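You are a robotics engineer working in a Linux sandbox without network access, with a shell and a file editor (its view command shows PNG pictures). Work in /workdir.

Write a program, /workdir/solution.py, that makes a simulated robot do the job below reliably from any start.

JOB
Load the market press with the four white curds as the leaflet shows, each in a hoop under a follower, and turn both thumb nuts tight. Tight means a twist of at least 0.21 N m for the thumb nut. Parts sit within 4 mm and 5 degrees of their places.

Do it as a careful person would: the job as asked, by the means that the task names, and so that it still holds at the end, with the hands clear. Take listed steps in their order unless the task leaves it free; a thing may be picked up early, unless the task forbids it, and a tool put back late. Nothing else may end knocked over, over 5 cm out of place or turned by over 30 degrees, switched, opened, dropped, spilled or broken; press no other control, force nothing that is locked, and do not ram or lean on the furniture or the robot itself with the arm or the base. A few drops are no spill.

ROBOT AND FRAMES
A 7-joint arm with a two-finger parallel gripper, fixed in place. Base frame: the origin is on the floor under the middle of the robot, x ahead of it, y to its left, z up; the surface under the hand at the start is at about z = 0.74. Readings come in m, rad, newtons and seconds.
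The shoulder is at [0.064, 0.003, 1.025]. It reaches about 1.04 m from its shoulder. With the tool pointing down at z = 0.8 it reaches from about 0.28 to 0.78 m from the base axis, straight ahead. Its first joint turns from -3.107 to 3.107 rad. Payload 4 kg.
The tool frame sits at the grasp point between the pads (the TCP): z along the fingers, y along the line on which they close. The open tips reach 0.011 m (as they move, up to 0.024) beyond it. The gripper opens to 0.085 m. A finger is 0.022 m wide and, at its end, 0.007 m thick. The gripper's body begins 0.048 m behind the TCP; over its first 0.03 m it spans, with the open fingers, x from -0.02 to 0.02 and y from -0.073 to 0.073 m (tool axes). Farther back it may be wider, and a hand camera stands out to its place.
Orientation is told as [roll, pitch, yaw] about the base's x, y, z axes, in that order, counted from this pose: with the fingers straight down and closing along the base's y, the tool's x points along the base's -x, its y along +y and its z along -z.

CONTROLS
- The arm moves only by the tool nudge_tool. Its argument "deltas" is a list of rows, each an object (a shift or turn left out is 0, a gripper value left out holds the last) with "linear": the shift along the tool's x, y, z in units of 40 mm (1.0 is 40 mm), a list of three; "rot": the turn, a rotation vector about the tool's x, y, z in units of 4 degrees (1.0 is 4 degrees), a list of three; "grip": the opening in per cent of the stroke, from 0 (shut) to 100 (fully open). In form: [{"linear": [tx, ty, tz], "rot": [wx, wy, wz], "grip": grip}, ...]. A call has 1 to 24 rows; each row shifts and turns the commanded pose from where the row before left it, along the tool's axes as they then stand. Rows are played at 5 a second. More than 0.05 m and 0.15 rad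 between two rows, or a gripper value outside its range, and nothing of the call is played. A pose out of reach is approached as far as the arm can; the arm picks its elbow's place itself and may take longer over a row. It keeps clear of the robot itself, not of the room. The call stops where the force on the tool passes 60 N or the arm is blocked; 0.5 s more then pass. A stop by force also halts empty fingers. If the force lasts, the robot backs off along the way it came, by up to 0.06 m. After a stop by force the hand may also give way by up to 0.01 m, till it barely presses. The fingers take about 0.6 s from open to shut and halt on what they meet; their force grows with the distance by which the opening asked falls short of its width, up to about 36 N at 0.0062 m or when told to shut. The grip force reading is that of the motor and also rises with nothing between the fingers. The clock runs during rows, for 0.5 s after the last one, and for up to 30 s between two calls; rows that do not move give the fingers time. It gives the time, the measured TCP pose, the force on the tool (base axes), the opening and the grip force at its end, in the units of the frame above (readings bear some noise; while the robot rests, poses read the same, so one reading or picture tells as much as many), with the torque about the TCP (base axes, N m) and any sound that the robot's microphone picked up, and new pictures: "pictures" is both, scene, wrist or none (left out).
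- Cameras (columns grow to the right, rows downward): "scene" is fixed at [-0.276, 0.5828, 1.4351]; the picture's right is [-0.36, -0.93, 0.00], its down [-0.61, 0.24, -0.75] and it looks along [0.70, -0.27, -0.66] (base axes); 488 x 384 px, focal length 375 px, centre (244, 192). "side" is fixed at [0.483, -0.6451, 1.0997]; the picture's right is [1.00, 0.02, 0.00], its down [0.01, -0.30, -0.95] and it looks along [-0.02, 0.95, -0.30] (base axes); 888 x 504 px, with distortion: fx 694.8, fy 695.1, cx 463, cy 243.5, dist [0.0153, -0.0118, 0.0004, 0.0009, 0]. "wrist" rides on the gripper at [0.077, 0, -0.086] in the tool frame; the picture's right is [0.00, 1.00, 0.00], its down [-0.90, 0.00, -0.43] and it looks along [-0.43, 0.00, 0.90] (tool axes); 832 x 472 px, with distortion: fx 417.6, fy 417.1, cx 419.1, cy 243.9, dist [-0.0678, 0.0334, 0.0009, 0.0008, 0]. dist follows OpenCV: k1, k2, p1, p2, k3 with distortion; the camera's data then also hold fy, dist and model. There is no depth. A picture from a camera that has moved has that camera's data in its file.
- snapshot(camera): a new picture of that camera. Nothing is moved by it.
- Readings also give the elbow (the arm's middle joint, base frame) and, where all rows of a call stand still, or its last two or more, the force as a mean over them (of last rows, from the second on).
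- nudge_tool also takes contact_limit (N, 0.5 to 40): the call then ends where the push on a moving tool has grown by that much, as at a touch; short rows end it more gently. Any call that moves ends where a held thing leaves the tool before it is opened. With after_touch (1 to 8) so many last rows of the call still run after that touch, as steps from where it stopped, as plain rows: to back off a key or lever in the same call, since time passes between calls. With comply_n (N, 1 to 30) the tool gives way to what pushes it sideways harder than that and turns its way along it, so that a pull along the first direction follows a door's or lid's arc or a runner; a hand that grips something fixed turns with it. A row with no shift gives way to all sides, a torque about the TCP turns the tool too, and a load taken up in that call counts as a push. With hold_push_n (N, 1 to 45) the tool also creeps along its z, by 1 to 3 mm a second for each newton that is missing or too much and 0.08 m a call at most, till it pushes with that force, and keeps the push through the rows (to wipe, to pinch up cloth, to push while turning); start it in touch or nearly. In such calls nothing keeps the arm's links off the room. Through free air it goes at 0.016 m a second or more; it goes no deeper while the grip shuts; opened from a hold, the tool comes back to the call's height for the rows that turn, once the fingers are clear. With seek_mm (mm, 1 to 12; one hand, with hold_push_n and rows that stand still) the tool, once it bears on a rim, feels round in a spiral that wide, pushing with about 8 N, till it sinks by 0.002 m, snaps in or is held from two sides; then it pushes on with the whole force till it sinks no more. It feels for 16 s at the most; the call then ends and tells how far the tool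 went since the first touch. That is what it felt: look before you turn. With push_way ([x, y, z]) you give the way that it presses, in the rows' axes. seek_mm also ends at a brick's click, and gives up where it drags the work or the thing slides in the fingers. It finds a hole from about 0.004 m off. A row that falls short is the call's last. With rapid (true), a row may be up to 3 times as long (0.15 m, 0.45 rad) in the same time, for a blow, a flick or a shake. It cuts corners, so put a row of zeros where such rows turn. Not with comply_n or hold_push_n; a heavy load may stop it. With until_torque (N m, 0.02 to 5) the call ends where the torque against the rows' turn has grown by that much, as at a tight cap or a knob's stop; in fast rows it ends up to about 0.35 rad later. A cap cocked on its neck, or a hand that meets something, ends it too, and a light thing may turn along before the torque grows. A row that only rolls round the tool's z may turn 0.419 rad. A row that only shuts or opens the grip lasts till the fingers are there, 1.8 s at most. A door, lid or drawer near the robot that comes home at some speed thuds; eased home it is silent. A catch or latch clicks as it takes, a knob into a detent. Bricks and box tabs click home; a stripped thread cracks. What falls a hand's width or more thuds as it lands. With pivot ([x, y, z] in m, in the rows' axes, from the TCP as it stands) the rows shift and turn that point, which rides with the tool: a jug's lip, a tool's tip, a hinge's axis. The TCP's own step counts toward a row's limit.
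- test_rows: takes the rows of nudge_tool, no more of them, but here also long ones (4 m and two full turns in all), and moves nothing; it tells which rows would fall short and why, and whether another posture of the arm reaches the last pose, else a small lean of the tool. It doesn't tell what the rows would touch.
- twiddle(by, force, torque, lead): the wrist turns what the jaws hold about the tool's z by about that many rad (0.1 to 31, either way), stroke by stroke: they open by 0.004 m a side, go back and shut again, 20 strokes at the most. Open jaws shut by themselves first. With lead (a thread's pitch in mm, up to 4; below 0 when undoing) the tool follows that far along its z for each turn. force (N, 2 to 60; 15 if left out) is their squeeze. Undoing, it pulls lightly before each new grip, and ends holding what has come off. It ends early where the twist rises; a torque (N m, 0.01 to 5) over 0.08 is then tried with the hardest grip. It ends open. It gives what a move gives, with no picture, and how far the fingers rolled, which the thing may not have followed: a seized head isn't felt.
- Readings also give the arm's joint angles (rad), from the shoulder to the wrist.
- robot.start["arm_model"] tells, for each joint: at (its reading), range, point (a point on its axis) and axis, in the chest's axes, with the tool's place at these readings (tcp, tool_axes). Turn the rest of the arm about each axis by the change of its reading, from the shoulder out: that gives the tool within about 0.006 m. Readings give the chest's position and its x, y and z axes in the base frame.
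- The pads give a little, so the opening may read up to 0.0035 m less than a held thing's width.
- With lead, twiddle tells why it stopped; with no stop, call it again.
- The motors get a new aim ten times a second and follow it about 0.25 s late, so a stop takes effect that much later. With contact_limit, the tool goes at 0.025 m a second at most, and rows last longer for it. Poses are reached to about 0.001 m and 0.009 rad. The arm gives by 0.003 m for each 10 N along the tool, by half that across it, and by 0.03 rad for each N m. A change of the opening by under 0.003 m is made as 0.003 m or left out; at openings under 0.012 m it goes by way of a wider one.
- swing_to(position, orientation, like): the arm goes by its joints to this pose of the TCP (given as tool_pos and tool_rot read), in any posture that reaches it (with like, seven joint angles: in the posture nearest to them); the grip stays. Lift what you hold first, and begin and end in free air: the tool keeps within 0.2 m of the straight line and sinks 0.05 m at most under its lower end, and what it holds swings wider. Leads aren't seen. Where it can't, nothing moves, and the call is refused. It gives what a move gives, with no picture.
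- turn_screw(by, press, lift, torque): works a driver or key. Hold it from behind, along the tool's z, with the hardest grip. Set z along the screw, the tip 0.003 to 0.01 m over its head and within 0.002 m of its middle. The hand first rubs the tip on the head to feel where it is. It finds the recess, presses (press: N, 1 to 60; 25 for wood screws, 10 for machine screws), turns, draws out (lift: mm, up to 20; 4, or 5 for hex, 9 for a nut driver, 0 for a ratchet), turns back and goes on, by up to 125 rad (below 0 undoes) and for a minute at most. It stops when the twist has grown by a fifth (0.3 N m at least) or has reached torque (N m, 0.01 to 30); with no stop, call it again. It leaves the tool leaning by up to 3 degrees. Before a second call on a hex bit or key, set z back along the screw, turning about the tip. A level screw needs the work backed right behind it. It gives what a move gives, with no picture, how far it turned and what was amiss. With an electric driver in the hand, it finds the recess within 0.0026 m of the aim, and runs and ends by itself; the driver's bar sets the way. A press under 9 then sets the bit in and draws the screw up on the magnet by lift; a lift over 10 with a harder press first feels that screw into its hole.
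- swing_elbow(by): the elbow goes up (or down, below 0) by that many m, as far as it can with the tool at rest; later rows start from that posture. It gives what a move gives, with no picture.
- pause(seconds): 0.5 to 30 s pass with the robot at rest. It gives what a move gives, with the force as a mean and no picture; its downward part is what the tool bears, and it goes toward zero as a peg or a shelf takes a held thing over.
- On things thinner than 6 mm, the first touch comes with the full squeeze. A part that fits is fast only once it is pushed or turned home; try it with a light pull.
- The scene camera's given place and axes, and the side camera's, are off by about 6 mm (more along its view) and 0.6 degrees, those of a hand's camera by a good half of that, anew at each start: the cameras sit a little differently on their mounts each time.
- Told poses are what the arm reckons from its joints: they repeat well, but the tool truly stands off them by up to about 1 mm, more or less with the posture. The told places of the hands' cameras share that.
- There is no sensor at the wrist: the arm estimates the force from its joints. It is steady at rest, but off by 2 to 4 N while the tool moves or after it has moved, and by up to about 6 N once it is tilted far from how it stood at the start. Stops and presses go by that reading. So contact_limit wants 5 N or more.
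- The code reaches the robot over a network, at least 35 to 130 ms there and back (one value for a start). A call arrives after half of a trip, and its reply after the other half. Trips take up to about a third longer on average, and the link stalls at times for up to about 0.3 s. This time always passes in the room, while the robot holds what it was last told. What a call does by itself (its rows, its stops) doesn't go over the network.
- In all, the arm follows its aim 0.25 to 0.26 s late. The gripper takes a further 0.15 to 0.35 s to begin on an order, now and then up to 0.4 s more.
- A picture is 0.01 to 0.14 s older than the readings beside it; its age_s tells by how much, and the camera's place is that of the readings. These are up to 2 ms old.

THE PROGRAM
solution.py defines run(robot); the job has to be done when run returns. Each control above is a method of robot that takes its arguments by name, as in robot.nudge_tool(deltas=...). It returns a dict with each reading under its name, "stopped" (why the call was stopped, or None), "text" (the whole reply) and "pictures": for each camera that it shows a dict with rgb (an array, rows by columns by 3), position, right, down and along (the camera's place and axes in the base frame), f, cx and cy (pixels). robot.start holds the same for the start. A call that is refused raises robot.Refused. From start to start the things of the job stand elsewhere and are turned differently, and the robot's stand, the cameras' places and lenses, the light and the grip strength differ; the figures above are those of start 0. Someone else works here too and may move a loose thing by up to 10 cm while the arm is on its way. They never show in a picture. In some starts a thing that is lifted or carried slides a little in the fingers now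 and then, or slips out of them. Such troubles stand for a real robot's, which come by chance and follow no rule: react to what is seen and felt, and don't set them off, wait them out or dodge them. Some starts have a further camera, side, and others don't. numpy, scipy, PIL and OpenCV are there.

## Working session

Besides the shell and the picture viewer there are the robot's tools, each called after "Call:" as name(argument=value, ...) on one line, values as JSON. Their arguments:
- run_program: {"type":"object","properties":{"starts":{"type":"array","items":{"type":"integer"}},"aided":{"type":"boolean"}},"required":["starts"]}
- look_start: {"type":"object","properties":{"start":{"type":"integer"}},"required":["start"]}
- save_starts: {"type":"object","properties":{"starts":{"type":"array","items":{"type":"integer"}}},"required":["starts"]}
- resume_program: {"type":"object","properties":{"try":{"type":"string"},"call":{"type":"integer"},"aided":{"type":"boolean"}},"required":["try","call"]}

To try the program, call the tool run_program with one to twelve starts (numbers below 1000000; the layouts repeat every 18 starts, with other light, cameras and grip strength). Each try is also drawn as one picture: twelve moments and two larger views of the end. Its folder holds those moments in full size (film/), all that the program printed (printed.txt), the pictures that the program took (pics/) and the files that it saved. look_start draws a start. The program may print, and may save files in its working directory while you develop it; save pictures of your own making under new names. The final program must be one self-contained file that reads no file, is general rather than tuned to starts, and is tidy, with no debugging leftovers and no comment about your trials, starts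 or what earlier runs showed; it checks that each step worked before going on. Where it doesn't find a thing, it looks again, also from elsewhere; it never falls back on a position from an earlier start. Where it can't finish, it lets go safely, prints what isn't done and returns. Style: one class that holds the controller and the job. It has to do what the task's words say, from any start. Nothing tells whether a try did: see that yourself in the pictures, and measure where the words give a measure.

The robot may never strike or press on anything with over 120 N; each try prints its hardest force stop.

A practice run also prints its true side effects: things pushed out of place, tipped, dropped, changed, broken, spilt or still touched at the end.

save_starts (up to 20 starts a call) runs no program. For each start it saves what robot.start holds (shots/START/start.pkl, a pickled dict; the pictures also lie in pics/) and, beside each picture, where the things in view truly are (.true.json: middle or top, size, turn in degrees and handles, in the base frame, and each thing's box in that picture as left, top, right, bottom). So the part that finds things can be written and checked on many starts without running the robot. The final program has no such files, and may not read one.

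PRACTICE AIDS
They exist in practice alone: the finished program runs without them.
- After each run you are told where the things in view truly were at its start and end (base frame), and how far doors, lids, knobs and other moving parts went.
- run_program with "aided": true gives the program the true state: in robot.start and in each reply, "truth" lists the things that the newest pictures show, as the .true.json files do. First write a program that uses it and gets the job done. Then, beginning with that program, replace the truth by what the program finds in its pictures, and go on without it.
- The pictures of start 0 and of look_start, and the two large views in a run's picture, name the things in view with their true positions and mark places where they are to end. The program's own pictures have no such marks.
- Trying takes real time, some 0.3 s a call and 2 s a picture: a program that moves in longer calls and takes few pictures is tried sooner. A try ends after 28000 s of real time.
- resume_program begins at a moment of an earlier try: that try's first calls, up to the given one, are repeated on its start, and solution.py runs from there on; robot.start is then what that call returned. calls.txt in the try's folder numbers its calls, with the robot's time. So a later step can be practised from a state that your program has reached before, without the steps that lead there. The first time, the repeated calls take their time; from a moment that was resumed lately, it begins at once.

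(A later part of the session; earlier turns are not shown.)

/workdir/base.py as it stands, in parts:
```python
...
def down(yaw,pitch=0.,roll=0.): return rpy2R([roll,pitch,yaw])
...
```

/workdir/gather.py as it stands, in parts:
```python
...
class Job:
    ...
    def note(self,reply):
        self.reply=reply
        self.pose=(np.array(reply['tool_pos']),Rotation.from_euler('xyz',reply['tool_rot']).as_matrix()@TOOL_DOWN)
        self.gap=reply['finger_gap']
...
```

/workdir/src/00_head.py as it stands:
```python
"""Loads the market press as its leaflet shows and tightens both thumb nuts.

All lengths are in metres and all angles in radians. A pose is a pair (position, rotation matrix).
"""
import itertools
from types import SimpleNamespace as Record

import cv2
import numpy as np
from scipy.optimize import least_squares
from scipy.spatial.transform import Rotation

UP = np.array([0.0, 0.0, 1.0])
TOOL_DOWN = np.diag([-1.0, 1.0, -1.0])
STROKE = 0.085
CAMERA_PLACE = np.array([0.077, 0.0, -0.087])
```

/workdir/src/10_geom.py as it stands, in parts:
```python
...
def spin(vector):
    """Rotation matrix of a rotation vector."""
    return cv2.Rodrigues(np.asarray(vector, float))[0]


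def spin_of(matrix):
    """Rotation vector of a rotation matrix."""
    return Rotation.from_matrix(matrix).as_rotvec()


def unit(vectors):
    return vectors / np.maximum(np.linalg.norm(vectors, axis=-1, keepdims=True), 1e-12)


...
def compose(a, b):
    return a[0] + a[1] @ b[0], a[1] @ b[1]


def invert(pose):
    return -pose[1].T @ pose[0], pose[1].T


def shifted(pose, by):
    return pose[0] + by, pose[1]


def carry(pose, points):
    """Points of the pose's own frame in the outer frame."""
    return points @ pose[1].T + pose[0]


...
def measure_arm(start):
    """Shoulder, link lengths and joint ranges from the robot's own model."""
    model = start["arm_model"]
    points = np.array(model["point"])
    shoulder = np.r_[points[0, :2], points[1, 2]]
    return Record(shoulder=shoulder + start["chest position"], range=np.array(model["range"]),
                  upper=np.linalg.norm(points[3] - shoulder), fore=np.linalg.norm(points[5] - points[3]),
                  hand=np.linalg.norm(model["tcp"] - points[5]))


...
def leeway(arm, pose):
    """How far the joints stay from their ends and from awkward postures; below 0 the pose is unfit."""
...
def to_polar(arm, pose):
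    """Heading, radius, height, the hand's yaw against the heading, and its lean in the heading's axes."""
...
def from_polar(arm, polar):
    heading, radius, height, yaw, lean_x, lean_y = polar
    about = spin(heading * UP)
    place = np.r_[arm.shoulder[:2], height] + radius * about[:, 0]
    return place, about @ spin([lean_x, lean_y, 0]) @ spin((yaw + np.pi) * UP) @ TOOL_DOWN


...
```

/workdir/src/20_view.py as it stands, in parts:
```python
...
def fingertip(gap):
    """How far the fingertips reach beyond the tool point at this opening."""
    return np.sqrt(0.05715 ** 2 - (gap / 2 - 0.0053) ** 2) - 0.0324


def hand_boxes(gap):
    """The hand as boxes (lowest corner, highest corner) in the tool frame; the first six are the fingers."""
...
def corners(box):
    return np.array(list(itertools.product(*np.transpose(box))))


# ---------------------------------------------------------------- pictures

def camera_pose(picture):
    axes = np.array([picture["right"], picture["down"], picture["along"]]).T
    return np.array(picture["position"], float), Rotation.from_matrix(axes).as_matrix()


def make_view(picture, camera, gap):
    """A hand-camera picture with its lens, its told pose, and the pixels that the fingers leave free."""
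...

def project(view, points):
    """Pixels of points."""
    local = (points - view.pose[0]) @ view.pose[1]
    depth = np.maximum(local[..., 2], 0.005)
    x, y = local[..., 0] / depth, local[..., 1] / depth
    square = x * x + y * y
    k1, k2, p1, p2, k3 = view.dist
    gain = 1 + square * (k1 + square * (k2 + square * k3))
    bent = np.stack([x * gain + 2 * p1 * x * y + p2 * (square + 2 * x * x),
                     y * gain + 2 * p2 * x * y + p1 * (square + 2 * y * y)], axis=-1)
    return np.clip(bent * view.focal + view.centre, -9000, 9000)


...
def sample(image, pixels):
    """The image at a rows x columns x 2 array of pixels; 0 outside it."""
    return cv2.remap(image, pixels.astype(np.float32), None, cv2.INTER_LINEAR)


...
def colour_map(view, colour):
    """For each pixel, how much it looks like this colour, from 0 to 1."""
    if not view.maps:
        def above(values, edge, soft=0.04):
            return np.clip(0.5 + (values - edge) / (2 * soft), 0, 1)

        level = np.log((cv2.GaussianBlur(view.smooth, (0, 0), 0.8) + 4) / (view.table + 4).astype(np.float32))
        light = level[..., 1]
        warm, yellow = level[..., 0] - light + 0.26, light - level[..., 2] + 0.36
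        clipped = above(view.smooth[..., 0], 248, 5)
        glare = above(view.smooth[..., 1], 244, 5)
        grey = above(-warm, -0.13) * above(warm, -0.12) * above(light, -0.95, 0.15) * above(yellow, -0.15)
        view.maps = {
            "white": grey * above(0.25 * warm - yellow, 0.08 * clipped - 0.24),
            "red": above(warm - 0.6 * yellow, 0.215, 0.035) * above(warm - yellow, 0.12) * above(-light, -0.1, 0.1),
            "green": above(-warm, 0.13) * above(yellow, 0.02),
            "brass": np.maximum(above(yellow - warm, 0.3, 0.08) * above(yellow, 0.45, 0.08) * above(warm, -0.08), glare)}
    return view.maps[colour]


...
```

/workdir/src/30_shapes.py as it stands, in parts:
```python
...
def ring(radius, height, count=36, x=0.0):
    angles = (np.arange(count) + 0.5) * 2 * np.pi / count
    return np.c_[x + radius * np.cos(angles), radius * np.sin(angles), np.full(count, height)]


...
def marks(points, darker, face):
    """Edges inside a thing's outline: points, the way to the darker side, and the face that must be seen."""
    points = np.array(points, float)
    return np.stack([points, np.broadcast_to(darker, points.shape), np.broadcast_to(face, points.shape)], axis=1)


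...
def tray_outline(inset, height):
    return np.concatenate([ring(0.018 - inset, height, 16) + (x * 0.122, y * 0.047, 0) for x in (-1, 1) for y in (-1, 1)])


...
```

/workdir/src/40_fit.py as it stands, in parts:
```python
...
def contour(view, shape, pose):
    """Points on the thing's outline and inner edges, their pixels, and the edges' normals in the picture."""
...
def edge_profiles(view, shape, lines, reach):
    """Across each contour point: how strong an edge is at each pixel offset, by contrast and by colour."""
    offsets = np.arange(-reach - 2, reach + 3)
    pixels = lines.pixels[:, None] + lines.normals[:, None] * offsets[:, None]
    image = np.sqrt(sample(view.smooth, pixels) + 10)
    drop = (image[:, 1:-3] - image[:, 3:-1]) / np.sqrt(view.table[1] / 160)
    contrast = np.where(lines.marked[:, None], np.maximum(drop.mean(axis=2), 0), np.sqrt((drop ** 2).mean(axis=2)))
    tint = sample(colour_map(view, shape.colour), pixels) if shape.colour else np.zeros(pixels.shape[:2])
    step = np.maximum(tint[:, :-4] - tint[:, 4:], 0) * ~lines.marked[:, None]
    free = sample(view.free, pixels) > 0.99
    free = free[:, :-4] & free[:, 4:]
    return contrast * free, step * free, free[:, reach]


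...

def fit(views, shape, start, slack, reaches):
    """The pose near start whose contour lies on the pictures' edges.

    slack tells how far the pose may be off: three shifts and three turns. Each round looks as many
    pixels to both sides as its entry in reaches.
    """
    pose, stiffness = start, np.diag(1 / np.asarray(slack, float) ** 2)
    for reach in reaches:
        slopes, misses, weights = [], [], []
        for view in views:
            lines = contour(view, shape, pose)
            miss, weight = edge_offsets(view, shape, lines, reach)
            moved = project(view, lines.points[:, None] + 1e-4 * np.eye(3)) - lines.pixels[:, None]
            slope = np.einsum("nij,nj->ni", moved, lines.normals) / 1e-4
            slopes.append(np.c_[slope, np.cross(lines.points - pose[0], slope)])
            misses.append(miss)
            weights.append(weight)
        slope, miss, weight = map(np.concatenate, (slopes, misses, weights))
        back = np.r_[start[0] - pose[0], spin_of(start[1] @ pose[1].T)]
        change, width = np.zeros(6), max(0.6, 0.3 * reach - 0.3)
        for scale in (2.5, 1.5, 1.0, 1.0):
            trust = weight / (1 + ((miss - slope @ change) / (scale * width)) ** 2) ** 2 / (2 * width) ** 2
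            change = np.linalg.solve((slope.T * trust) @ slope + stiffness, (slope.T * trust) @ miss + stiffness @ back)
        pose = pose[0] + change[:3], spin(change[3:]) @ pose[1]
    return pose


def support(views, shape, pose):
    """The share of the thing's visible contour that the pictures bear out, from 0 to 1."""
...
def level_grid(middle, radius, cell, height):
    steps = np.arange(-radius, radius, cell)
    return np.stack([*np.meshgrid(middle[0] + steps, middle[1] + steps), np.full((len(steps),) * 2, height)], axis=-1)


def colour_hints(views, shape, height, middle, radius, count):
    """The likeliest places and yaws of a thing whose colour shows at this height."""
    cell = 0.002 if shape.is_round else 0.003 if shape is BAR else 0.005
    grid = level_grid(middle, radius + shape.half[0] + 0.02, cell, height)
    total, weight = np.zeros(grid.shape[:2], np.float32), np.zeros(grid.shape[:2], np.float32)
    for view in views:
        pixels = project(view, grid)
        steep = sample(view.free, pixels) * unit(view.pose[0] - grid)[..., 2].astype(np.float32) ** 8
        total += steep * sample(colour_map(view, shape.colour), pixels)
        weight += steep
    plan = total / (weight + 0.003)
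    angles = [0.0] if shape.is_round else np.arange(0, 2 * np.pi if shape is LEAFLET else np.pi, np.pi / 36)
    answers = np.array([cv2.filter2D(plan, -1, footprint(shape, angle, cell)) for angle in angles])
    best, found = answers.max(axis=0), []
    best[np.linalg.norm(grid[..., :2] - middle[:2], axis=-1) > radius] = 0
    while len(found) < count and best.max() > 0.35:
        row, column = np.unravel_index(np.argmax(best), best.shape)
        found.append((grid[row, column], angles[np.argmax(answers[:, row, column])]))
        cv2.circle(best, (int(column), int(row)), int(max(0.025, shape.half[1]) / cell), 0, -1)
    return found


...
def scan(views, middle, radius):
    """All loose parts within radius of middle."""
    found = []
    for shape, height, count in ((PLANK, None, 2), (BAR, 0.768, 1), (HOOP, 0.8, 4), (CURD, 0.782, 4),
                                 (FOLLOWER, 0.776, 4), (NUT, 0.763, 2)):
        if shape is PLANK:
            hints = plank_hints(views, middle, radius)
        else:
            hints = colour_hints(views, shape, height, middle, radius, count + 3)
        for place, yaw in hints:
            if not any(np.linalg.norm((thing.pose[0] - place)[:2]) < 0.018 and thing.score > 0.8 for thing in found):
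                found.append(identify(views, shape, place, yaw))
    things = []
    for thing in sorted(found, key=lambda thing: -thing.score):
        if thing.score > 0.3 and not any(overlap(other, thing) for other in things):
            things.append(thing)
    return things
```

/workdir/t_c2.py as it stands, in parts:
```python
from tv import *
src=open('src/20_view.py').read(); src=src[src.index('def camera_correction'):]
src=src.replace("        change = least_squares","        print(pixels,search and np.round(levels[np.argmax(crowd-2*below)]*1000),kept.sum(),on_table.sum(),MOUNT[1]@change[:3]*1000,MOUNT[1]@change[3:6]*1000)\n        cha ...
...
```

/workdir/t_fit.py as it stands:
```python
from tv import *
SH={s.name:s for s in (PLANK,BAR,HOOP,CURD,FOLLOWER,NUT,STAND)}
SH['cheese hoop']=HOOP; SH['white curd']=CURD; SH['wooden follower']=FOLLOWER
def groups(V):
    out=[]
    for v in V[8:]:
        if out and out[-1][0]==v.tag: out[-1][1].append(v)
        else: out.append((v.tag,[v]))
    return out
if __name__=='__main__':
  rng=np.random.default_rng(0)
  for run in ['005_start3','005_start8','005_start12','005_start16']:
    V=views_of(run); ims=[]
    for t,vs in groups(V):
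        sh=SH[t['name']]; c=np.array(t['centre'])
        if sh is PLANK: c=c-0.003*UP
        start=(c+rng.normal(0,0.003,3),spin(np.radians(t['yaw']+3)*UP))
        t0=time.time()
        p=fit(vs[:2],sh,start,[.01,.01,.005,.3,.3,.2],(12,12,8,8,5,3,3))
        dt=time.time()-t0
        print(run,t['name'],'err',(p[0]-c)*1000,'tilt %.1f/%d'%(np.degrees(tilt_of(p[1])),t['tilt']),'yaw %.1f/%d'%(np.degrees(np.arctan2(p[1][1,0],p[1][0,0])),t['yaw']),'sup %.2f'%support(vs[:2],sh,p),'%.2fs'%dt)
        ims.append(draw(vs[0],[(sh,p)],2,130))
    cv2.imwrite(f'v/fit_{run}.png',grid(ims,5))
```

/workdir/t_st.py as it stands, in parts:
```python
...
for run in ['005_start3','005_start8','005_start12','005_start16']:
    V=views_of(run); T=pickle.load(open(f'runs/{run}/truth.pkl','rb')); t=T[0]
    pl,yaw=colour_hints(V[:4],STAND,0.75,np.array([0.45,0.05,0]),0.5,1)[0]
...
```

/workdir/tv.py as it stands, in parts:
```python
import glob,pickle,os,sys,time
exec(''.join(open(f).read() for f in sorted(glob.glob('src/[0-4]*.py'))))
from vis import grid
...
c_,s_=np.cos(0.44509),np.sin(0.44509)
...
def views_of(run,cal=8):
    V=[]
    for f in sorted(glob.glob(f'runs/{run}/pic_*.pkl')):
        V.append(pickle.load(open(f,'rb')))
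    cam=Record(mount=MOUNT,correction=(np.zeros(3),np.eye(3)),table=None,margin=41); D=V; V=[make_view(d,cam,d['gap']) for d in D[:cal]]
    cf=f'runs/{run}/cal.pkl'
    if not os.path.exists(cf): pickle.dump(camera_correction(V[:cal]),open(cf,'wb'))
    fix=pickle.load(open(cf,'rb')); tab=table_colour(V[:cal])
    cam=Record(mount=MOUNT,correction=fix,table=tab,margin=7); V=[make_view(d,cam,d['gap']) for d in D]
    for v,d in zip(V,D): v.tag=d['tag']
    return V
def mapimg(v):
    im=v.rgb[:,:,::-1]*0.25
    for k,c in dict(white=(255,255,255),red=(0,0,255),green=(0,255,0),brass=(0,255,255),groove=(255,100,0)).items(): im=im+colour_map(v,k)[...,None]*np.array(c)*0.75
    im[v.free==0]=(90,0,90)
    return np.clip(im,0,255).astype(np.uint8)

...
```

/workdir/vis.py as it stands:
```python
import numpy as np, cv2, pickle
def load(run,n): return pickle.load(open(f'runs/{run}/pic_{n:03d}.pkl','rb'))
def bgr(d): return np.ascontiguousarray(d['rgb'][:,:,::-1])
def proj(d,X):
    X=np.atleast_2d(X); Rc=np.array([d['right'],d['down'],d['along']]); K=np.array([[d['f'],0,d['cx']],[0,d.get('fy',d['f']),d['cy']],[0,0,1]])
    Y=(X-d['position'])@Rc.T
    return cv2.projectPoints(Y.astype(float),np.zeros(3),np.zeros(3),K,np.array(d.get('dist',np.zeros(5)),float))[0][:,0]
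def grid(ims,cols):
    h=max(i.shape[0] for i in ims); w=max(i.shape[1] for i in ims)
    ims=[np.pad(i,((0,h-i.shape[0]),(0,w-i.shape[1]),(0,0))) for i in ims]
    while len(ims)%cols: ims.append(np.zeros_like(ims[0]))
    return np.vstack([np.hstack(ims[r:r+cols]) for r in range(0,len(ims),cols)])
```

View /workdir/v/a.png

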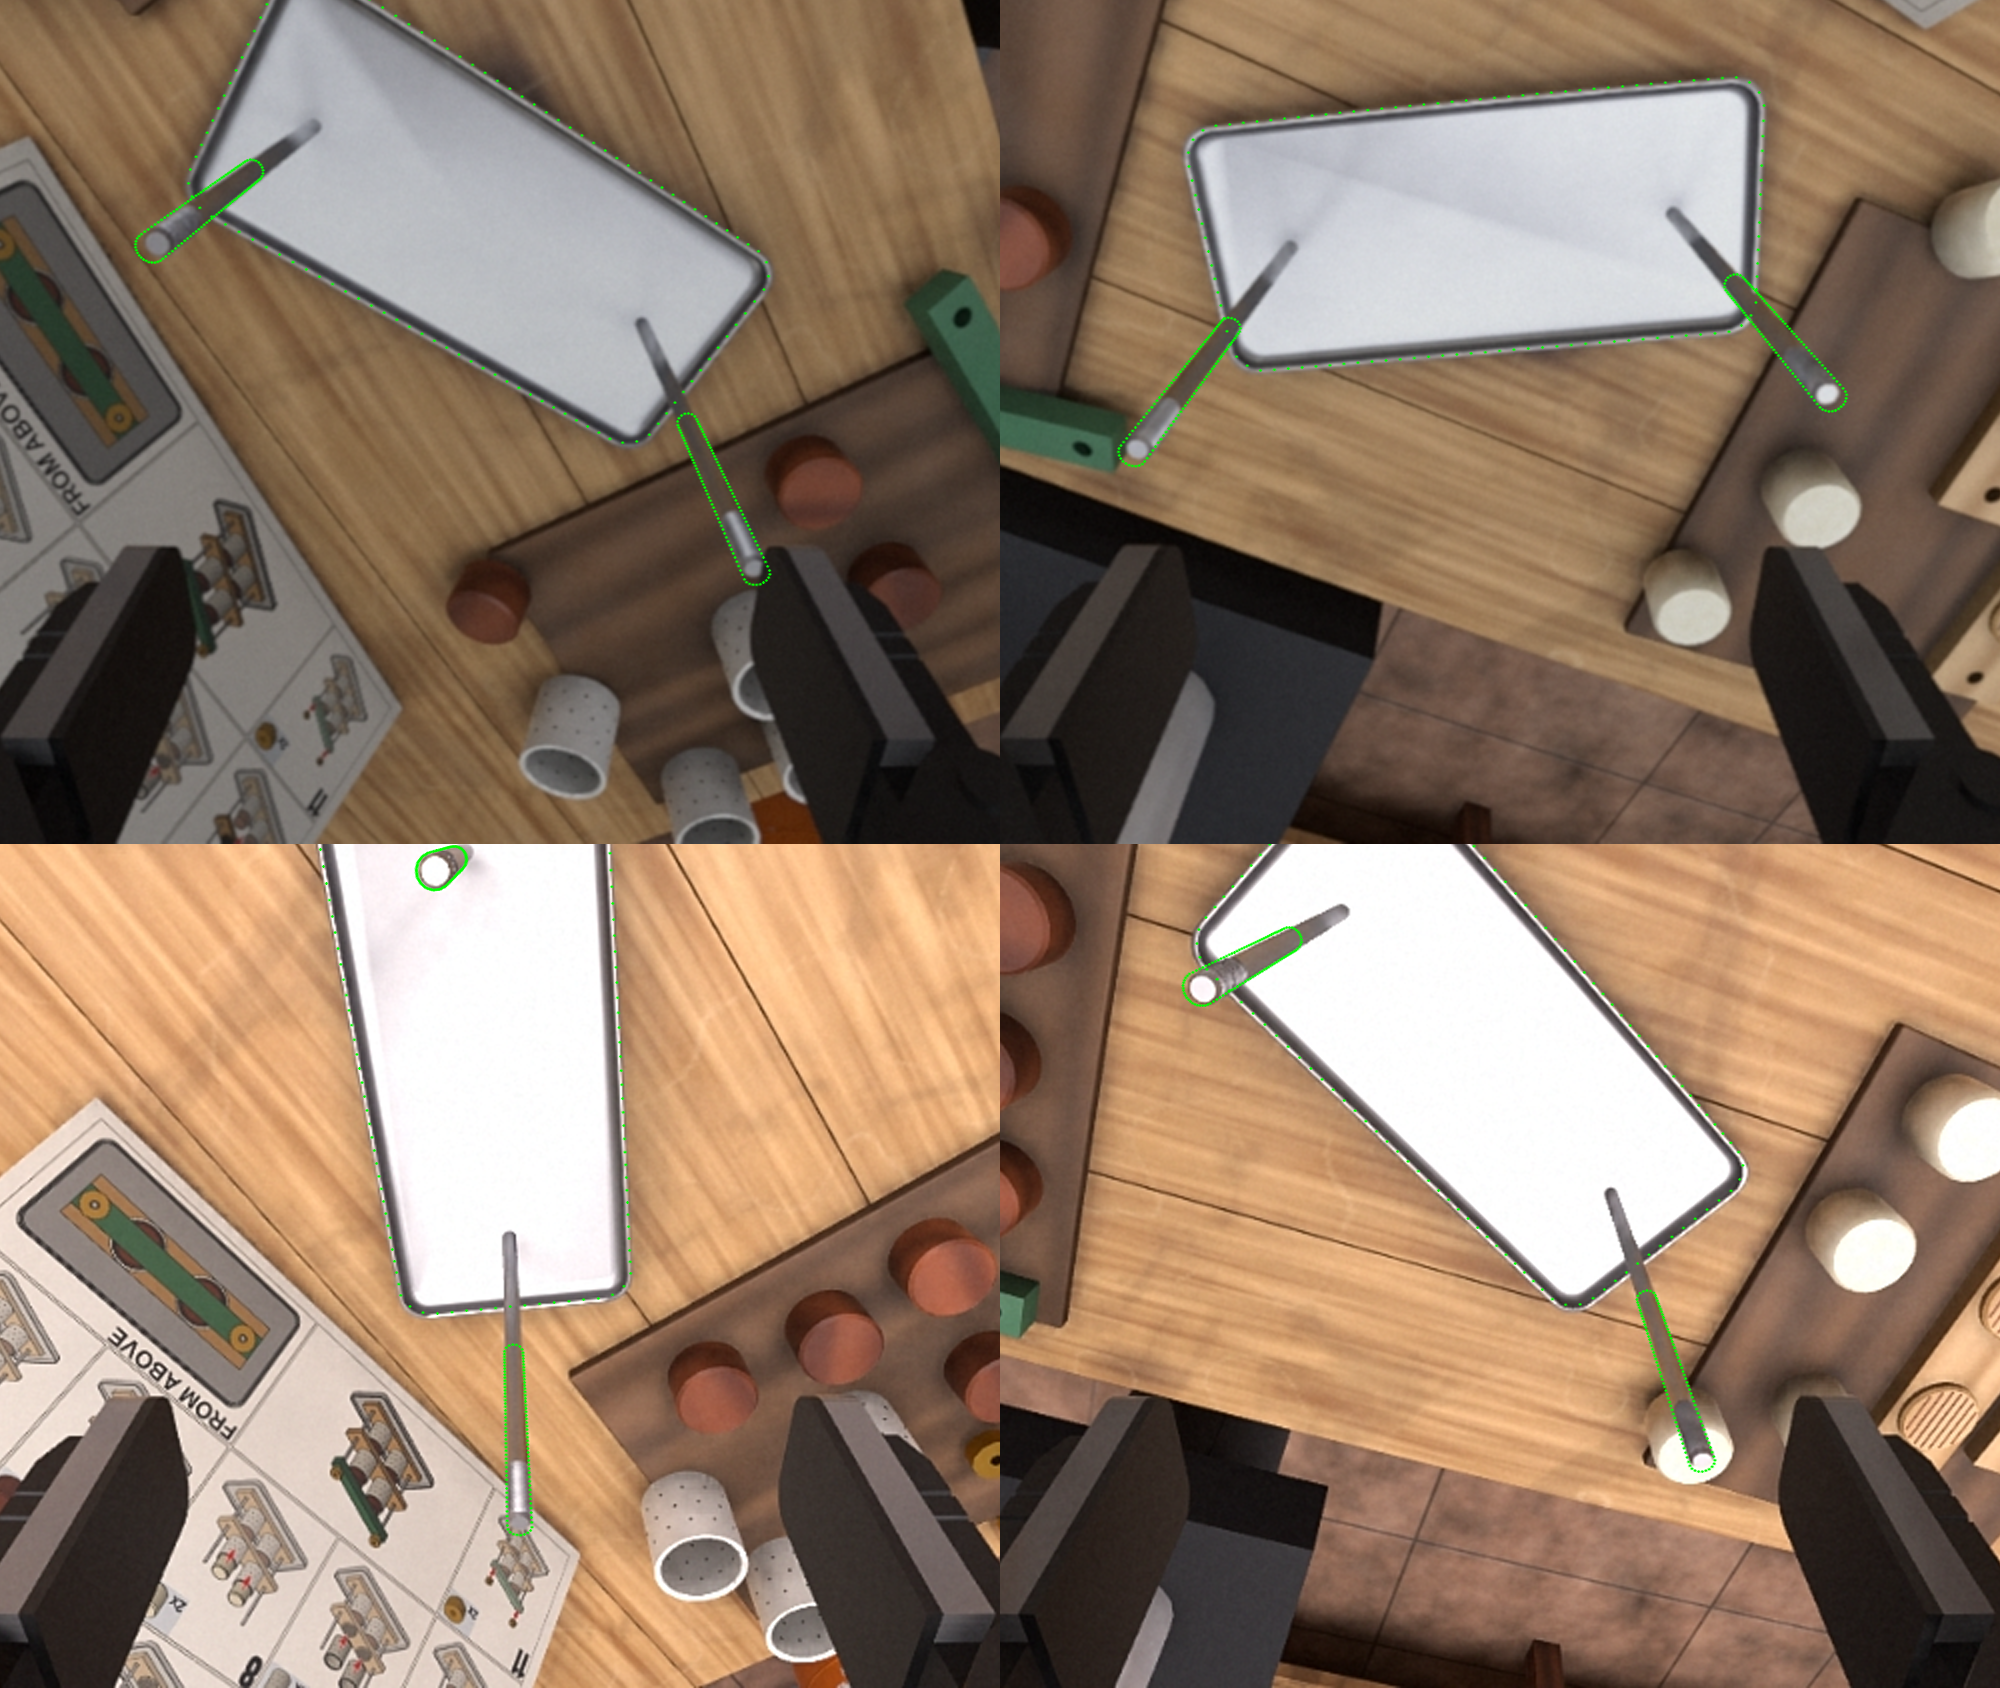

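```bash
cd /workdir && cat > t_st2.py <<'EOF'
from t_fit import *
def rod(x,ch): return np.r_[ring(0.004,0.1,16,x),ring(0.004,0.22-ch,16,x),ring(0.004-ch,0.22,16,x)]
def floor_marks(inset,h):
    a=[(x,s*(0.065-inset),h) for x in np.linspace(-0.11,0.11,16) for s in (-1,1)]; b=[(s*(0.14-inset),y,h) for y in np.linspace(-0.04,0.04,8) for s in (-1,1)]
    return [marks(a,np.sign(a)*(0,1,0),UP),marks(b,np.sign(b)*(1,0,0),UP)]
def score(vs,sh,p,marked):
    s=0
    for v in vs:
        L=contour(v,sh,p); c,st,fr=edge_profiles(v,sh,L,3); s+=np.sqrt(c[L.marked==marked,3]+0.1).sum()
    return s
STAND.colour=None
for run in ['005_start3','005_start8','005_start12','005_start16']:
    V=views_of(run); T=pickle.load(open(f'runs/{run}/truth.pkl','rb')); t=T[0]; vs=V[4:8]
    st=(np.r_[t['centre'][:2],TABLE],spin(np.radians(t['yaw'])*UP))
    STAND.pieces=[rod(x,0.0012) for x in (-ROD,ROD)]; STAND.marks=np.concatenate([marks(ring(0.0028,0.22,16,x),ring(1,0,16),UP) for x in (-ROD,ROD)])
    p=fit(vs,STAND,st,[.01,.01,.003,.001,.001,.1],(5,3,3,3))
    print(run,(p[0]-st[0])*1000,spin_of(p[1]@st[1].T)*1000,support(vs,STAND,p))
    out={}
    for r in np.arange(0.002,0.004,0.0002):
        STAND.marks=np.concatenate([marks(ring(r,0.22,16,x),ring(1,0,16),UP) for x in (-ROD,ROD)]); out[round(r*1000,1)]=score(vs,STAND,p,True)
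    print('  tip r',max(out,key=out.get)); out={}
    for i in np.arange(0.002,0.014,0.001):
      for h in np.arange(0.001,0.012,0.002):
        STAND.marks=np.concatenate(floor_marks(i,h)); out[round(i*1000),round(h*1000)]=score(vs,STAND,p,True)
    print('  floor',sorted(out,key=out.get)[::-1][:4]); out={}
    for i in np.arange(-0.003,0.004,0.001):
      for h in np.arange(0.006,0.02,0.002):
        STAND.pieces=[tray_outline(i,h)]; out[round(i*1000),round(h*1000)]=score(vs,STAND,p,False)
    print('  rim',sorted(out,key=out.get)[::-1][:4])
EOF
python3 t_st2.py
cat > t_fl.py <<'EOF'
from t_fit import *
ims=[]
for run in ['005_start3','005_start8','005_start12','005_start16']:
    V=views_of(run); g=level_grid((0.45,0.05),0.65,0.004,0.745); rows=[]
    tot=0;w=0
    for v in V[:4]:
        px=project(v,g); st=sample(v.free,px)*unit(v.pose[0]-g)[...,2]**8
        L=np.log((sample(cv2.GaussianBlur(v.smooth,(0,0),1.5),px)+4)/(v.table+4)); tot=tot+L*st[...,None]; w=w+st
    L=tot/(w[...,None]+1e-6); light=L[...,1]; warm=L[...,0]-light+0.26; yellow=light-L[...,2]+0.36
    for a,lo,hi in ((light,-1.2,0.4),(warm,0,0.5),(yellow,0,0.6)):
        ims.append(cv2.applyColorMap(np.clip((a-lo)/(hi-lo)*255,0,255).astype(np.uint8),cv2.COLORMAP_TURBO)[:,30:-50])
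cv2.imwrite('v/a.png',grid(ims,6))
EOF
python3 t_fl.py
```

```text
005_start3 [-0.39  0.62 -0.15] [-0.02 -0.    9.03] 0.8369653692100254
  tip r 3.0
  floor [(6, 11), (6, 9), (7, 11), (6, 7)]
  rim [(3, 18), (2, 16), (2, 18), (1, 14)]
005_start8 [ 0.13 -0.71 -0.33] [-0.03  0.1   3.39] 0.8708544328219985
  tip r 3.0
  floor [(6, 11), (6, 9), (5, 9), (5, 11)]
  rim [(2, 16), (2, 18), (3, 6), (2, 14)]
005_start12 [-0.34  0.12 -0.19] [-0.09  0.01  2.91] 0.8146447328785759
  tip r 3.0
  floor [(6, 11), (6, 9), (7, 11), (5, 9)]
  rim [(2, 18), (2, 16), (3, 18), (2, 14)]
005_start16 [ 0.36 -0.52 -0.4 ] [ 0.01  0.17 -1.35] 0.8241024925595238
  tip r 2.8
  floor [(6, 11), (6, 9), (7, 11), (6, 7)]
  rim [(1, 14), (2, 16), (1, 12), (2, 18)]
```

View /workdir/v/a.png

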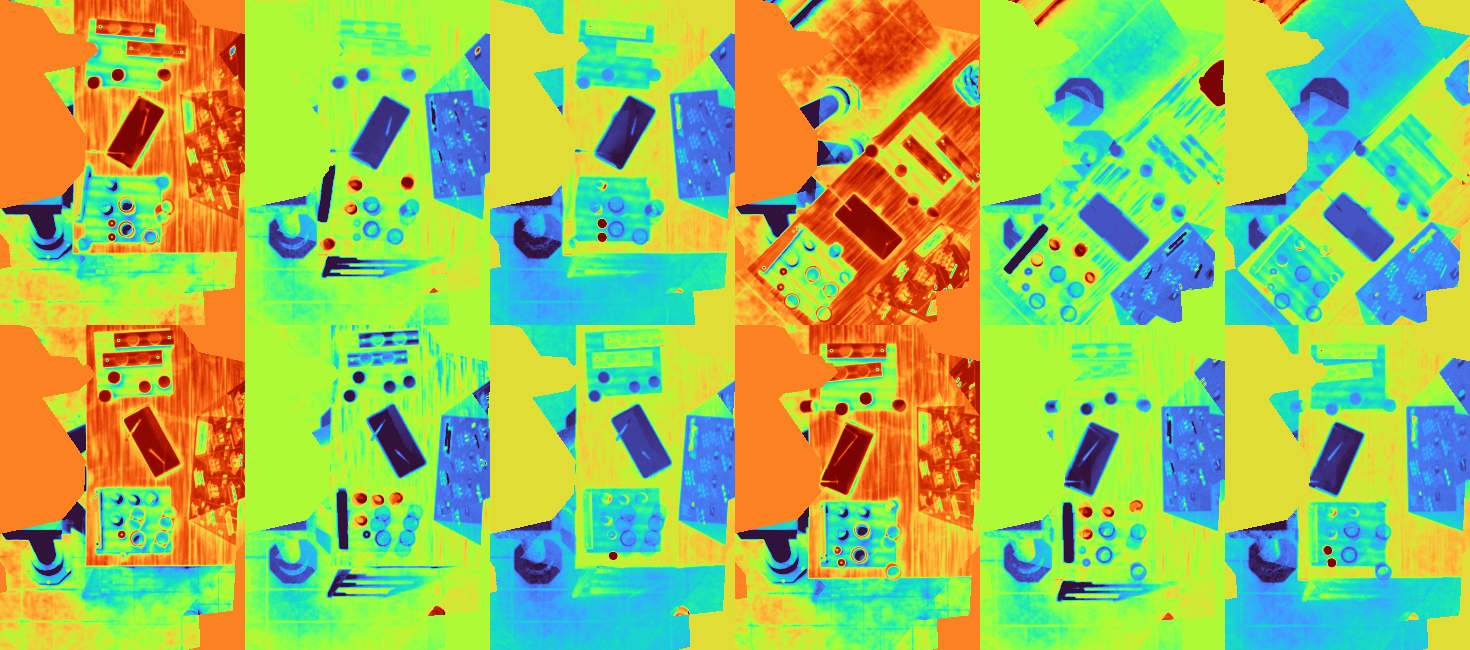

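```bash
cd /workdir && cat > src/30_shapes.py <<'EOF'


# ---------------------------------------------------------------- the things of the job

def ring(radius, height, count=36, x=0.0):
    angles = (np.arange(count) + 0.5) * 2 * np.pi / count
    return np.c_[x + radius * np.cos(angles), radius * np.sin(angles), np.full(count, height)]


def block(x, y, z):
    return corners([(-x, -y, -z), (x, y, z)])


def barrel(radius, height, end_radius, bevel):
    return np.concatenate([ring(r, side * z) for r, z in ((radius, height - bevel), (end_radius, height))
                           for side in (-1, 1)])


def lattice(half, step):
    """Points on the top and the bottom of a block."""
    spans = [np.linspace(-h, h, int(2 * h / step) + 2) for h in half[:2]]
    return np.array(list(itertools.product(*spans, (-half[2], half[2]))))


def marks(points, darker, face):
    """Edges inside a thing's outline: points, the way to the darker side, and the face that must be seen."""
    points = np.array(points, float)
    return np.stack([points, np.broadcast_to(darker, points.shape), np.broadcast_to(face, points.shape)], axis=1)


def rim_marks(radius, height, count=36):
    """A top edge above a darker wall."""
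    return marks(ring(radius, height, count), ring(1, 0, count), unit(ring(1, 0.02, count)))


def face_marks(radius, height, count=36, x=0.0):
    """A round face inside a darker bevel."""
    return marks(ring(radius, height, count, x), ring(1, 0, count), UP)


def hole_marks(radius, height, count=16, x=0.0):
    return marks(ring(radius, height, count, x), -ring(1, 0, count), UP)


def beam_marks(width, height):
    """The holes of a plank or bar, and its long top edges above their darker sides."""
    return [hole_marks(0.0055, height, x=side * ROD) for side in (-1, 1)] + [
        marks([(x, side * width, height) for x in np.linspace(-0.11, 0.11, 24)], (0, side, 0), (0, side, 0))
        for side in (-1, 1)]


def groove_marks(height):
    """The grooves of a plank's two drain discs."""
    found = []
    for middle, k, side in itertools.product((-SEAT, SEAT), range(-3, 4), (-1, 1)):
        y = 0.00555 * k
        half = np.sqrt(0.0212 ** 2 - y ** 2)
        found.append(marks([(middle + x * half, y + side * 0.00065, height) for x in (-0.6, 0.6)], (0, -side, 0), UP))
        found.append(marks([(middle + side * half, y, height)], (-side, 0, 0), UP))
    return found


def both_ends(found):
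    return found + [mark * (1, -1, -1) for mark in found]


def make_part(name, colour, body, edges, depths, squeeze, offsets=None):
    """A part: a convex body round its middle, the edges that show inside its outline, and how to hold it.

    The fingertips go down its sides by one of the depths and shut by squeeze further than its width.
    Long parts are held at one of the offsets from their middle.
    """
    half = np.full(3, np.linalg.norm(body[:, :2], axis=1).max())
    if offsets:
        half = body.max(axis=0)
        skin = lattice(half, 0.008)
    else:
        half[2] = body[:, 2].max()
        skin = np.concatenate([ring(half[0], z, 20) for z in np.linspace(-half[2], half[2], 5)]
                              + [ring(0.008, half[2], 3)])
    return Record(name=name, colour=colour, pieces=[body], marks=np.concatenate(edges), half=half, skin=skin,
                  is_round=not offsets, depths=depths, squeeze=squeeze, offsets=offsets or (0.0,))


def make_stand():
    """The tray and its two rods; the origin is on the table."""
    rods = [np.r_[ring(0.004, 0.1, 16, x), ring(0.004, ROD_TOP - 0.001, 16, x), ring(0.003, ROD_TOP, 16, x)]
            for x in (-ROD, ROD)]
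    sides = [(x, side * 0.059, 0.011) for x in np.linspace(-0.11, 0.11, 16) for side in (-1, 1)]
    ends = [(side * 0.134, y, 0.011) for y in np.linspace(-0.04, 0.04, 8) for side in (-1, 1)]
    edges = [marks(sides, np.sign(sides) * (0, 1, 0), UP), marks(ends, np.sign(ends) * (1, 0, 0), UP)]
    edges += [face_marks(0.003, ROD_TOP, 16, x) for x in (-ROD, ROD)]
    tray = lattice((0.14, 0.065, 0.016), 0.008)
    skin = [tray[(tray[:, 2] > 0) & (np.abs(tray[:, :2]) > (0.13, 0.055)).any(axis=1)]]
    skin += [ring(0.0045, z, 6, x) for x in (-ROD, ROD) for z in np.linspace(0.01, ROD_TOP, 22)]
    return Record(name="stand", colour=None, pieces=rods, marks=np.concatenate(edges), skin=np.concatenate(skin),
                  half=np.array([0.14, 0.065, ROD_TOP]), is_round=False)


def make_leaflet():
    """The leaflet as an obstacle; the origin is under its lower edge, and it leans back along y."""
    sheet = lattice((0.225, 0.155, 0.012), 0.015) + (0, 0.15, 0)
    return Record(name="leaflet", skin=sheet @ spin([np.radians(61), 0, 0]).T, half=np.array([0.21, 0.15, 0.13]),
                  is_round=False)


TABLE, BOARD = 0.740, 0.750
ROD, SEAT, ROD_TOP, TRAY_FLOOR = 0.098, 0.042, 0.220, 0.003
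DISC, HUB = 0.006, 0.004
PLANK = make_part("plank", None, block(0.115, 0.028, 0.007), beam_marks(0.028, 0.007) + groove_marks(0.007 + DISC),
                  (0.0115, 0.009, 0.006), 0.012, (0.023, 0.0, -0.03, 0.06, -0.06))
BAR = make_part("bar", "green", block(0.115, 0.014, 0.01), both_ends(beam_marks(0.014, 0.01)),
                (0.016, 0.012, 0.008), 0.012, (-0.027, 0.023, -0.06, 0.06))
HOOP = make_part("hoop", "white", barrel(0.028, 0.027, 0.028, 0.001),
                 both_ends([rim_marks(0.028, 0.027), hole_marks(0.025, 0.0258, 36)]), (0.026, 0.018), 0.004)
CURD = make_part("curd", "white", barrel(0.023, 0.019, 0.021, 0.005), both_ends([rim_marks(0.021, 0.019)]),
                 (0.017, 0.013), 0.002)
FOLLOWER = make_part("follower", "red", barrel(0.0235, 0.015, 0.0215, 0.002),
                     both_ends([rim_marks(0.0235, 0.013), face_marks(0.0215, 0.015)]), (0.015, 0.011), 0.012)
NUT = make_part("thumb nut", "brass", barrel(0.0152, 0.006, 0.0152, 0.001),
                both_ends([rim_marks(0.0152, 0.006, 24), hole_marks(0.0041, 0.006)]), (0.011, 0.008, 0.005), 0.012)
STAND, LEAFLET = make_stand(), make_leaflet()


def leaflet_steps():
    """The parts in the leaflet's order.

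    Each step tells where the part's middle goes in the stand's frame, which earlier step's part
    guides it (None for the rods), and the height of the tip or rim that it has to find on its way down.
    """
    steps, floor = [], TRAY_FLOOR

    def add(shape, x, bottom, guide, mouth):
        steps.append(Record(shape=shape, place=np.array([x, 0, bottom + shape.half[2]]), guide=guide, mouth=mouth))
        return bottom + 2 * shape.half[2]

    for _ in range(2):
        plank = len(steps)
        face = add(PLANK, 0, floor, None, ROD_TOP)
        rim, _ = (add(HOOP, x, face, plank, face + DISC) for x in (-SEAT, SEAT))
        curds, _ = (add(CURD, x, face + DISC, plank + k, rim) for k, x in ((1, -SEAT), (2, SEAT)))
        floor, _ = (add(FOLLOWER, x, curds, plank + k, rim) for k, x in ((1, -SEAT), (2, SEAT)))
    add(BAR, 0, floor, None, ROD_TOP)
    for x in (-ROD, ROD):
        add(NUT, x, ROD_TOP + HUB, None, ROD_TOP)
    return steps
EOF
python3 - <<'EOF'
import os; os.chdir('/workdir')
s=open('src/00_head.py').read()
s=s.replace('CAMERA_PLACE = np.array([0.077, 0.0, -0.087])\n','''CAMERA_PLACE, CAMERA_PITCH = np.array([0.0768, 0.0, -0.0862]), np.radians(25.5)
SAFE_HEIGHT = 1.04
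''')
open('src/00_head.py','w').write(s)

s=open('src/20_view.py').read()
a=s.index('def camera_pose'); b=s.index('def project')
s=s[:a]+'''def make_view(picture, gap, camera):
    """A hand-camera picture with its lens, its pose, the tool's pose, and the pixels that the fingers leave free."""
    axes = np.array([picture["right"], picture["down"], picture["along"]]).T
    told = np.array(picture["position"], float), Rotation.from_matrix(axes).as_matrix()
    mount = CAMERA_PLACE, spin([0, -CAMERA_PITCH, 0]) @ spin(np.pi / 2 * UP)
    view = Record(told=told, pose=compose(told, camera.correction), tool=compose(told, invert(mount)),
                  rgb=np.asarray(picture["rgb"], np.uint8), maps={}, table=camera.table,
                  focal=np.array([picture["f"], picture.get("fy", picture["f"])]),
                  centre=np.array([picture["cx"], picture["cy"]]),
                  dist=np.array(picture.get("dist", np.zeros(5)), float))
    view.smooth = cv2.GaussianBlur(view.rgb.astype(np.float32), (0, 0), 0.8)
    hidden = np.zeros(view.rgb.shape[:2], np.uint8)
    for box in hand_boxes(gap)[:6]:
        cv2.fillConvexPoly(hidden, outline(view, carry(view.tool, corners(box))), 1)
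    hidden = cv2.dilate(hidden, np.ones((camera.margin, camera.margin), np.uint8))
    hidden[:2] = hidden[-2:] = hidden[:, :2] = hidden[:, -2:] = 1
    view.free, view.cover = (1 - hidden).astype(np.float32), np.zeros(hidden.shape, np.float32)
    return view


def covered(view, things):
    """The view with, for each pixel, the height of the highest of these things that shows there."""
    cover = np.zeros_like(view.cover)
    pieces = [carry(thing.pose, piece) for thing in things for piece in thing.shape.pieces]
    for piece in sorted(pieces, key=lambda piece: piece[:, 2].max()):
        if ((piece - view.pose[0]) @ view.pose[1][:, 2]).min() > 0.02:
            cv2.fillConvexPoly(cover, outline(view, piece), float(piece[:, 2].max()))
    return Record(**{**vars(view), "cover": cv2.dilate(cover, np.ones((5, 5), np.uint8))})


def outline(view, points):
    return cv2.convexHull(project(view, points).astype(np.int32))


'''+s[b:]
s=s.replace('''        view.maps = {
''','''        view.maps.update({
            "wood": above(yellow, 0.3) * above(warm, 0.08) * above(-warm, -0.45) * above(light, -0.45, 0.1),
            "board": above(-yellow, -0.27) * above(warm, 0.1),
''').replace(', glare)}',', glare)})')
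open('src/20_view.py','w').write(s)

s=open('src/40_fit.py').read()
s=s.replace('''    free = sample(view.free, pixels) > 0.99
''','''    free = (sample(view.free, pixels) > 0.99) & (sample(view.cover, pixels) < lines.points[:, 2:] + 0.003)
''')
s=s.replace('def fit(views, shape, start, slack, reaches):','def fit(views, shape, start, slack, reaches, axes=np.eye(3)):')
s=s.replace('''three shifts and three turns. Each round looks as many
    pixels to both sides as its entry in reaches.''','''three shifts along the axes and three turns about them.
    Each round looks as many pixels to both sides as its entry in reaches.''')
s=s.replace('''    pose, stiffness = start, np.diag(1 / np.asarray(slack, float) ** 2)
''','''    pose, scaled = start, np.kron(np.eye(2), axes) / slack
    stiffness = scaled @ scaled.T
''')
s=s.replace('def colour_hints(views, shape, height,','def colour_hints(views, shape, colour, height,')
s=s.replace('''    total, weight = np.zeros(grid.shape[:2], np.float32), np.zeros(grid.shape[:2], np.float32)
    for view in views:
        pixels = project(view, grid)
        steep = sample(view.free, pixels) * unit(view.pose[0] - grid)[..., 2].astype(np.float32) ** 8
        total += steep * sample(colour_map(view, shape.colour), pixels)
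        weight += steep
    plan = total / (weight + 0.003)
''','''    plan = colour_plan(views, colour, grid)
''')
s=s.replace('def colour_hints','''def colour_plan(views, colour, grid):
    """How much each point of a level grid shows this colour; steep looks count most."""
    total, weight = np.zeros(grid.shape[:2], np.float32), np.zeros(grid.shape[:2], np.float32)
    for view in views:
        pixels = project(view, grid)
        steep = sample(view.free, pixels) * unit(view.pose[0] - grid)[..., 2].astype(np.float32) ** 8
        total += steep * sample(colour_map(view, colour), pixels)
        weight += steep
    return total / (weight + 0.003)


def colour_hints''')
s=s.replace('colour_hints(views, shape, height, middle, radius, count + 3)','colour_hints(views, shape, shape.colour, height, middle, radius, count + 3)')
open('src/40_fit.py','w').write(s)
EOF
cat > src/50_plan.py <<'EOF'


# ---------------------------------------------------------------- choosing poses for the hand

def skins(things):
    return np.concatenate([carry(thing.pose, thing.shape.skin) for thing in things])


def near(points, place, radius):
    return points[np.linalg.norm(points[:, :2] - place[:2], axis=1) < radius]


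def distance(pose, boxes, points):
    """How near the points come to the boxes, which ride with the pose."""
    local = (points - pose[0]) @ pose[1]
    local = local[((local > boxes.min(axis=(0, 1)) - 0.05) & (local < boxes.max(axis=(0, 1)) + 0.05)).all(axis=1)]
    outside = np.maximum(np.maximum(boxes[:, :1] - local, local - boxes[:, 1:]), 0)
    return np.sqrt((outside ** 2).sum(axis=2).min(initial=0.05 ** 2))


def hand_corners(tool, gap):
    return carry(tool, np.concatenate([corners(box) for box in hand_boxes(gap)]))


def floor_map(views, middle):
    """A function that tells the height of the table or the board under points near middle."""
    cell, radius = 0.003, 0.2
    board = colour_plan(views, "board", level_grid(middle, radius, cell, BOARD)) > 0.5
    board = cv2.dilate(cv2.morphologyEx(board.astype(np.uint8), cv2.MORPH_OPEN, np.ones((3, 3))), np.ones((3, 3)))

    def height(points):
        column, row = np.clip(np.round((points[:, :2] - middle[:2] + radius) / cell).astype(int), 0, len(board) - 1).T
        return np.where(board[row, column], BOARD, TABLE)

    return height


def turns(shape):
    """The turns about its upright axis that leave a part as it is."""
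    return [(np.zeros(3), spin(yaw * UP)) for yaw in np.arange(0, 2 * np.pi, np.pi / (18 if shape.is_round else 1))]


def holds(shape):
    """Ways to hold an upright part: what each costs, the tool's pose in the part's frame, and its roll."""
    found = []
    for pitch, roll, (far, offset), (shallow, depth) in itertools.product(
            np.radians([0, 8, -8, 16, -16, 25, -25, 35, -35, 45, -45]), np.radians([0, 6, -6, 12, -12]),
            enumerate(shape.offsets), enumerate(shape.depths)):
        rot = TOOL_DOWN @ spin([0, pitch, 0])
        pad = np.array([offset, 0, shape.half[2] - depth + 0.008])
        tool = pad - rot[:, 2] * (fingertip(2 * shape.half[1]) - 0.008), rot
        found.append((2 * abs(pitch) + 8 * abs(roll) + 0.6 * far + 0.5 * shallow, tool, roll))
    return sorted(found, key=lambda hold: hold[0])


def awkwardness(arm, tools, room):
    """What it costs to pass through these tool poses with so much room to spare; infinite if the arm cannot."""
    least = min(leeway(arm, tool) for tool in tools)
    if least < 0:
        return np.inf
    return 3 * max(0.2 - least, 0) + 0.08 * abs(to_polar(arm, tools[0])[3]) + 60 * max(0.015 - room, 0)


def raised(arm, tool, height):
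    """The pose lifted to at least this height, and drawn in or out as far as the arm needs."""
    polar = to_polar(arm, tool)
    polar[2] = max(polar[2], height)
    for _ in range(30):
        if leeway(arm, from_polar(arm, polar)) > min(0.05, leeway(arm, tool) - 0.001):
            break
        polar[1] += 0.01 * np.sign(0.45 - polar[1])
        polar[4:] *= 0.98
    return from_polar(arm, polar)


def plan_release(arm, shape, hold, seat, rim, points):
    """The best tool pose in which to let go of a part that is to sit at seat, or None.

    Where the fingers would meet the rim of a hoop, the part is let go just so much higher.
    """
    best, boxes, points = None, hand_boxes(2 * shape.half[1] + 0.012), near(points, seat[0], 0.35)
    drop = max(rim + 0.003 - hand_corners(compose(seat, hold), 2 * shape.half[1])[:, 2].min(), 0.0007)
    if drop > max(rim - seat[0][2] + shape.half[2] - 0.006, 0.001):
        return None
    for turn in turns(shape):
        tool = shifted(compose(compose(seat, turn), hold), drop * UP)
        way = [shifted(tool, rise * UP) for rise in np.arange(0, max(SAFE_HEIGHT - tool[0][2], 0.05) + 0.02, 0.02)]
        if awkwardness(arm, [tool, way[-1]], 1) < (best.cost if best else np.inf):
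            room = min(distance(pose, boxes, points) for pose in way)
            cost = awkwardness(arm, [tool, way[-1]], room)
            if room > 0.002 and cost < (best.cost if best else np.inf):
                best = Record(cost=cost, turn=turn, drop=drop, tool=tool, room=room)
    return best


def plan_grasp(arm, thing, points, floor, onward):
    """The best way to pick a thing up, or None. onward tells what a hold costs at the other end."""
    shape, best, points = thing.shape, None, near(points, thing.pose[0], 0.3)
    width = 2 * shape.half[1]
    sides = [thing.pose] + [compose(thing.pose, (np.zeros(3), spin([np.pi, 0, 0])))] * (shape is not PLANK)
    frames = [compose(side, turn) for side in sides if side[1][2, 2] > -0.3 for turn in turns(shape)]
    for base, hold, roll in holds(shape):
        if best and base > best.cost:
            break
        options = []
        for frame in frames:
            tool = compose(compose(frame, hold), (np.zeros(3), spin([roll, 0, 0])))
            start = shifted(tool, -0.06 * tool[1][:, 2])
            if tool[1][2, 2] > -0.55:
                continue
            cost = base + 0.6 * abs(tool[1][2, 1]) + awkwardness(arm, [tool, start, shifted(tool, 0.05 * UP)], 1)
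            if cost < (best.cost if best else np.inf):
                options += grasp_options(cost, tool, start, frame, width, points, floor)
        extra = onward(hold) if options else np.inf
        for option in options:
            if option.cost + extra < (best.cost if best else np.inf):
                best = Record(**{**vars(option), "cost": option.cost + extra, "hold": hold})
    return best


def grasp_options(cost, tool, start, frame, width, points, floor):
    """The openings with which the hand fits round a thing in this pose."""
    tips = np.concatenate([hand_corners(tool, gap) for gap in (width, width + 0.015)])
    if (tips[:, 2] - floor(tips)).min() < 0.0015:
        return []
    options = []
    for spare, penalty in ((0.024, 0.0), (0.015, 0.2), (0.009, 0.6)):
        boxes = hand_boxes(width + spare)
        boxes[:, 0, 2] -= 0.06
        room = distance(tool, boxes, points)
        if room > 0.001:
            options.append(Record(cost=cost + penalty + 60 * max(0.012 - room, 0), tool=tool, start=start,
                                  frame=frame, opening=width + spare, room=room))
        if room > 0.012:
            break
    return options
EOF
python3 - <<'EOF'
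import os; os.chdir('/workdir')
s=open('tv.py').read()
s=s.replace("src/[0-4]*.py","src/[0-5]*.py").replace("make_view(d,cam,d['gap'])","make_view(d,d['gap'],cam)").replace(",groove=(255,100,0)",",board=(120,60,0)")
open('tv.py','w').write(s)
import json,numpy as np,pickle
from tv import *
for k in range(0,18,2):
    st=pickle.load(open(f'shots/{k}/start.pkl','rb')); p=st['pictures']['wrist']
    v=make_view(p,0.085,Record(correction=(np.zeros(3),np.eye(3)),table=None,margin=3))
    R=Rotation.from_euler('xyz',st['tool_rot']).as_matrix()@TOOL_DOWN
    print(k,(v.tool[0]-st['tool_pos'])*1000,spin_of(v.tool[1]@R.T)*1000,st['chest position'])
EOF
```

```text
0 [ 0.23 -0.9   0.92] [ 0.35  0.45 -1.87] [-0.0, 0.0, 1.0247]
2 [0.04 0.91 1.23] [-0.46 -0.43  0.58] [0.0001, -0.0, 1.0249]
4 [0.04 0.8  0.93] [-1.81  0.31  0.4 ] [-0.0, 0.0001, 1.0248]
6 [-0.56  0.67  0.45] [-0.69  1.9   1.11] [0.0001, 0.0, 1.0247]
8 [ 0.22 -1.12  0.63] [-0.38  2.96  0.92] [-0.0001, 0.0001, 1.0247]
10 [0.84 0.49 0.75] [-0.84  1.9  -0.04] [-0.0, -0.0001, 1.0249]
12 [0.01 0.64 0.71] [-0.3  -0.07  0.3 ] [-0.0001, -0.0001, 1.025]
14 [ 0.64 -0.15  0.64] [1.49 0.48 2.34] [-0.0001, -0.0, 1.0248]
16 [0.92 0.63 1.12] [ 0.11 -0.21  0.91] [-0.0002, 0.0001, 1.0248]
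```

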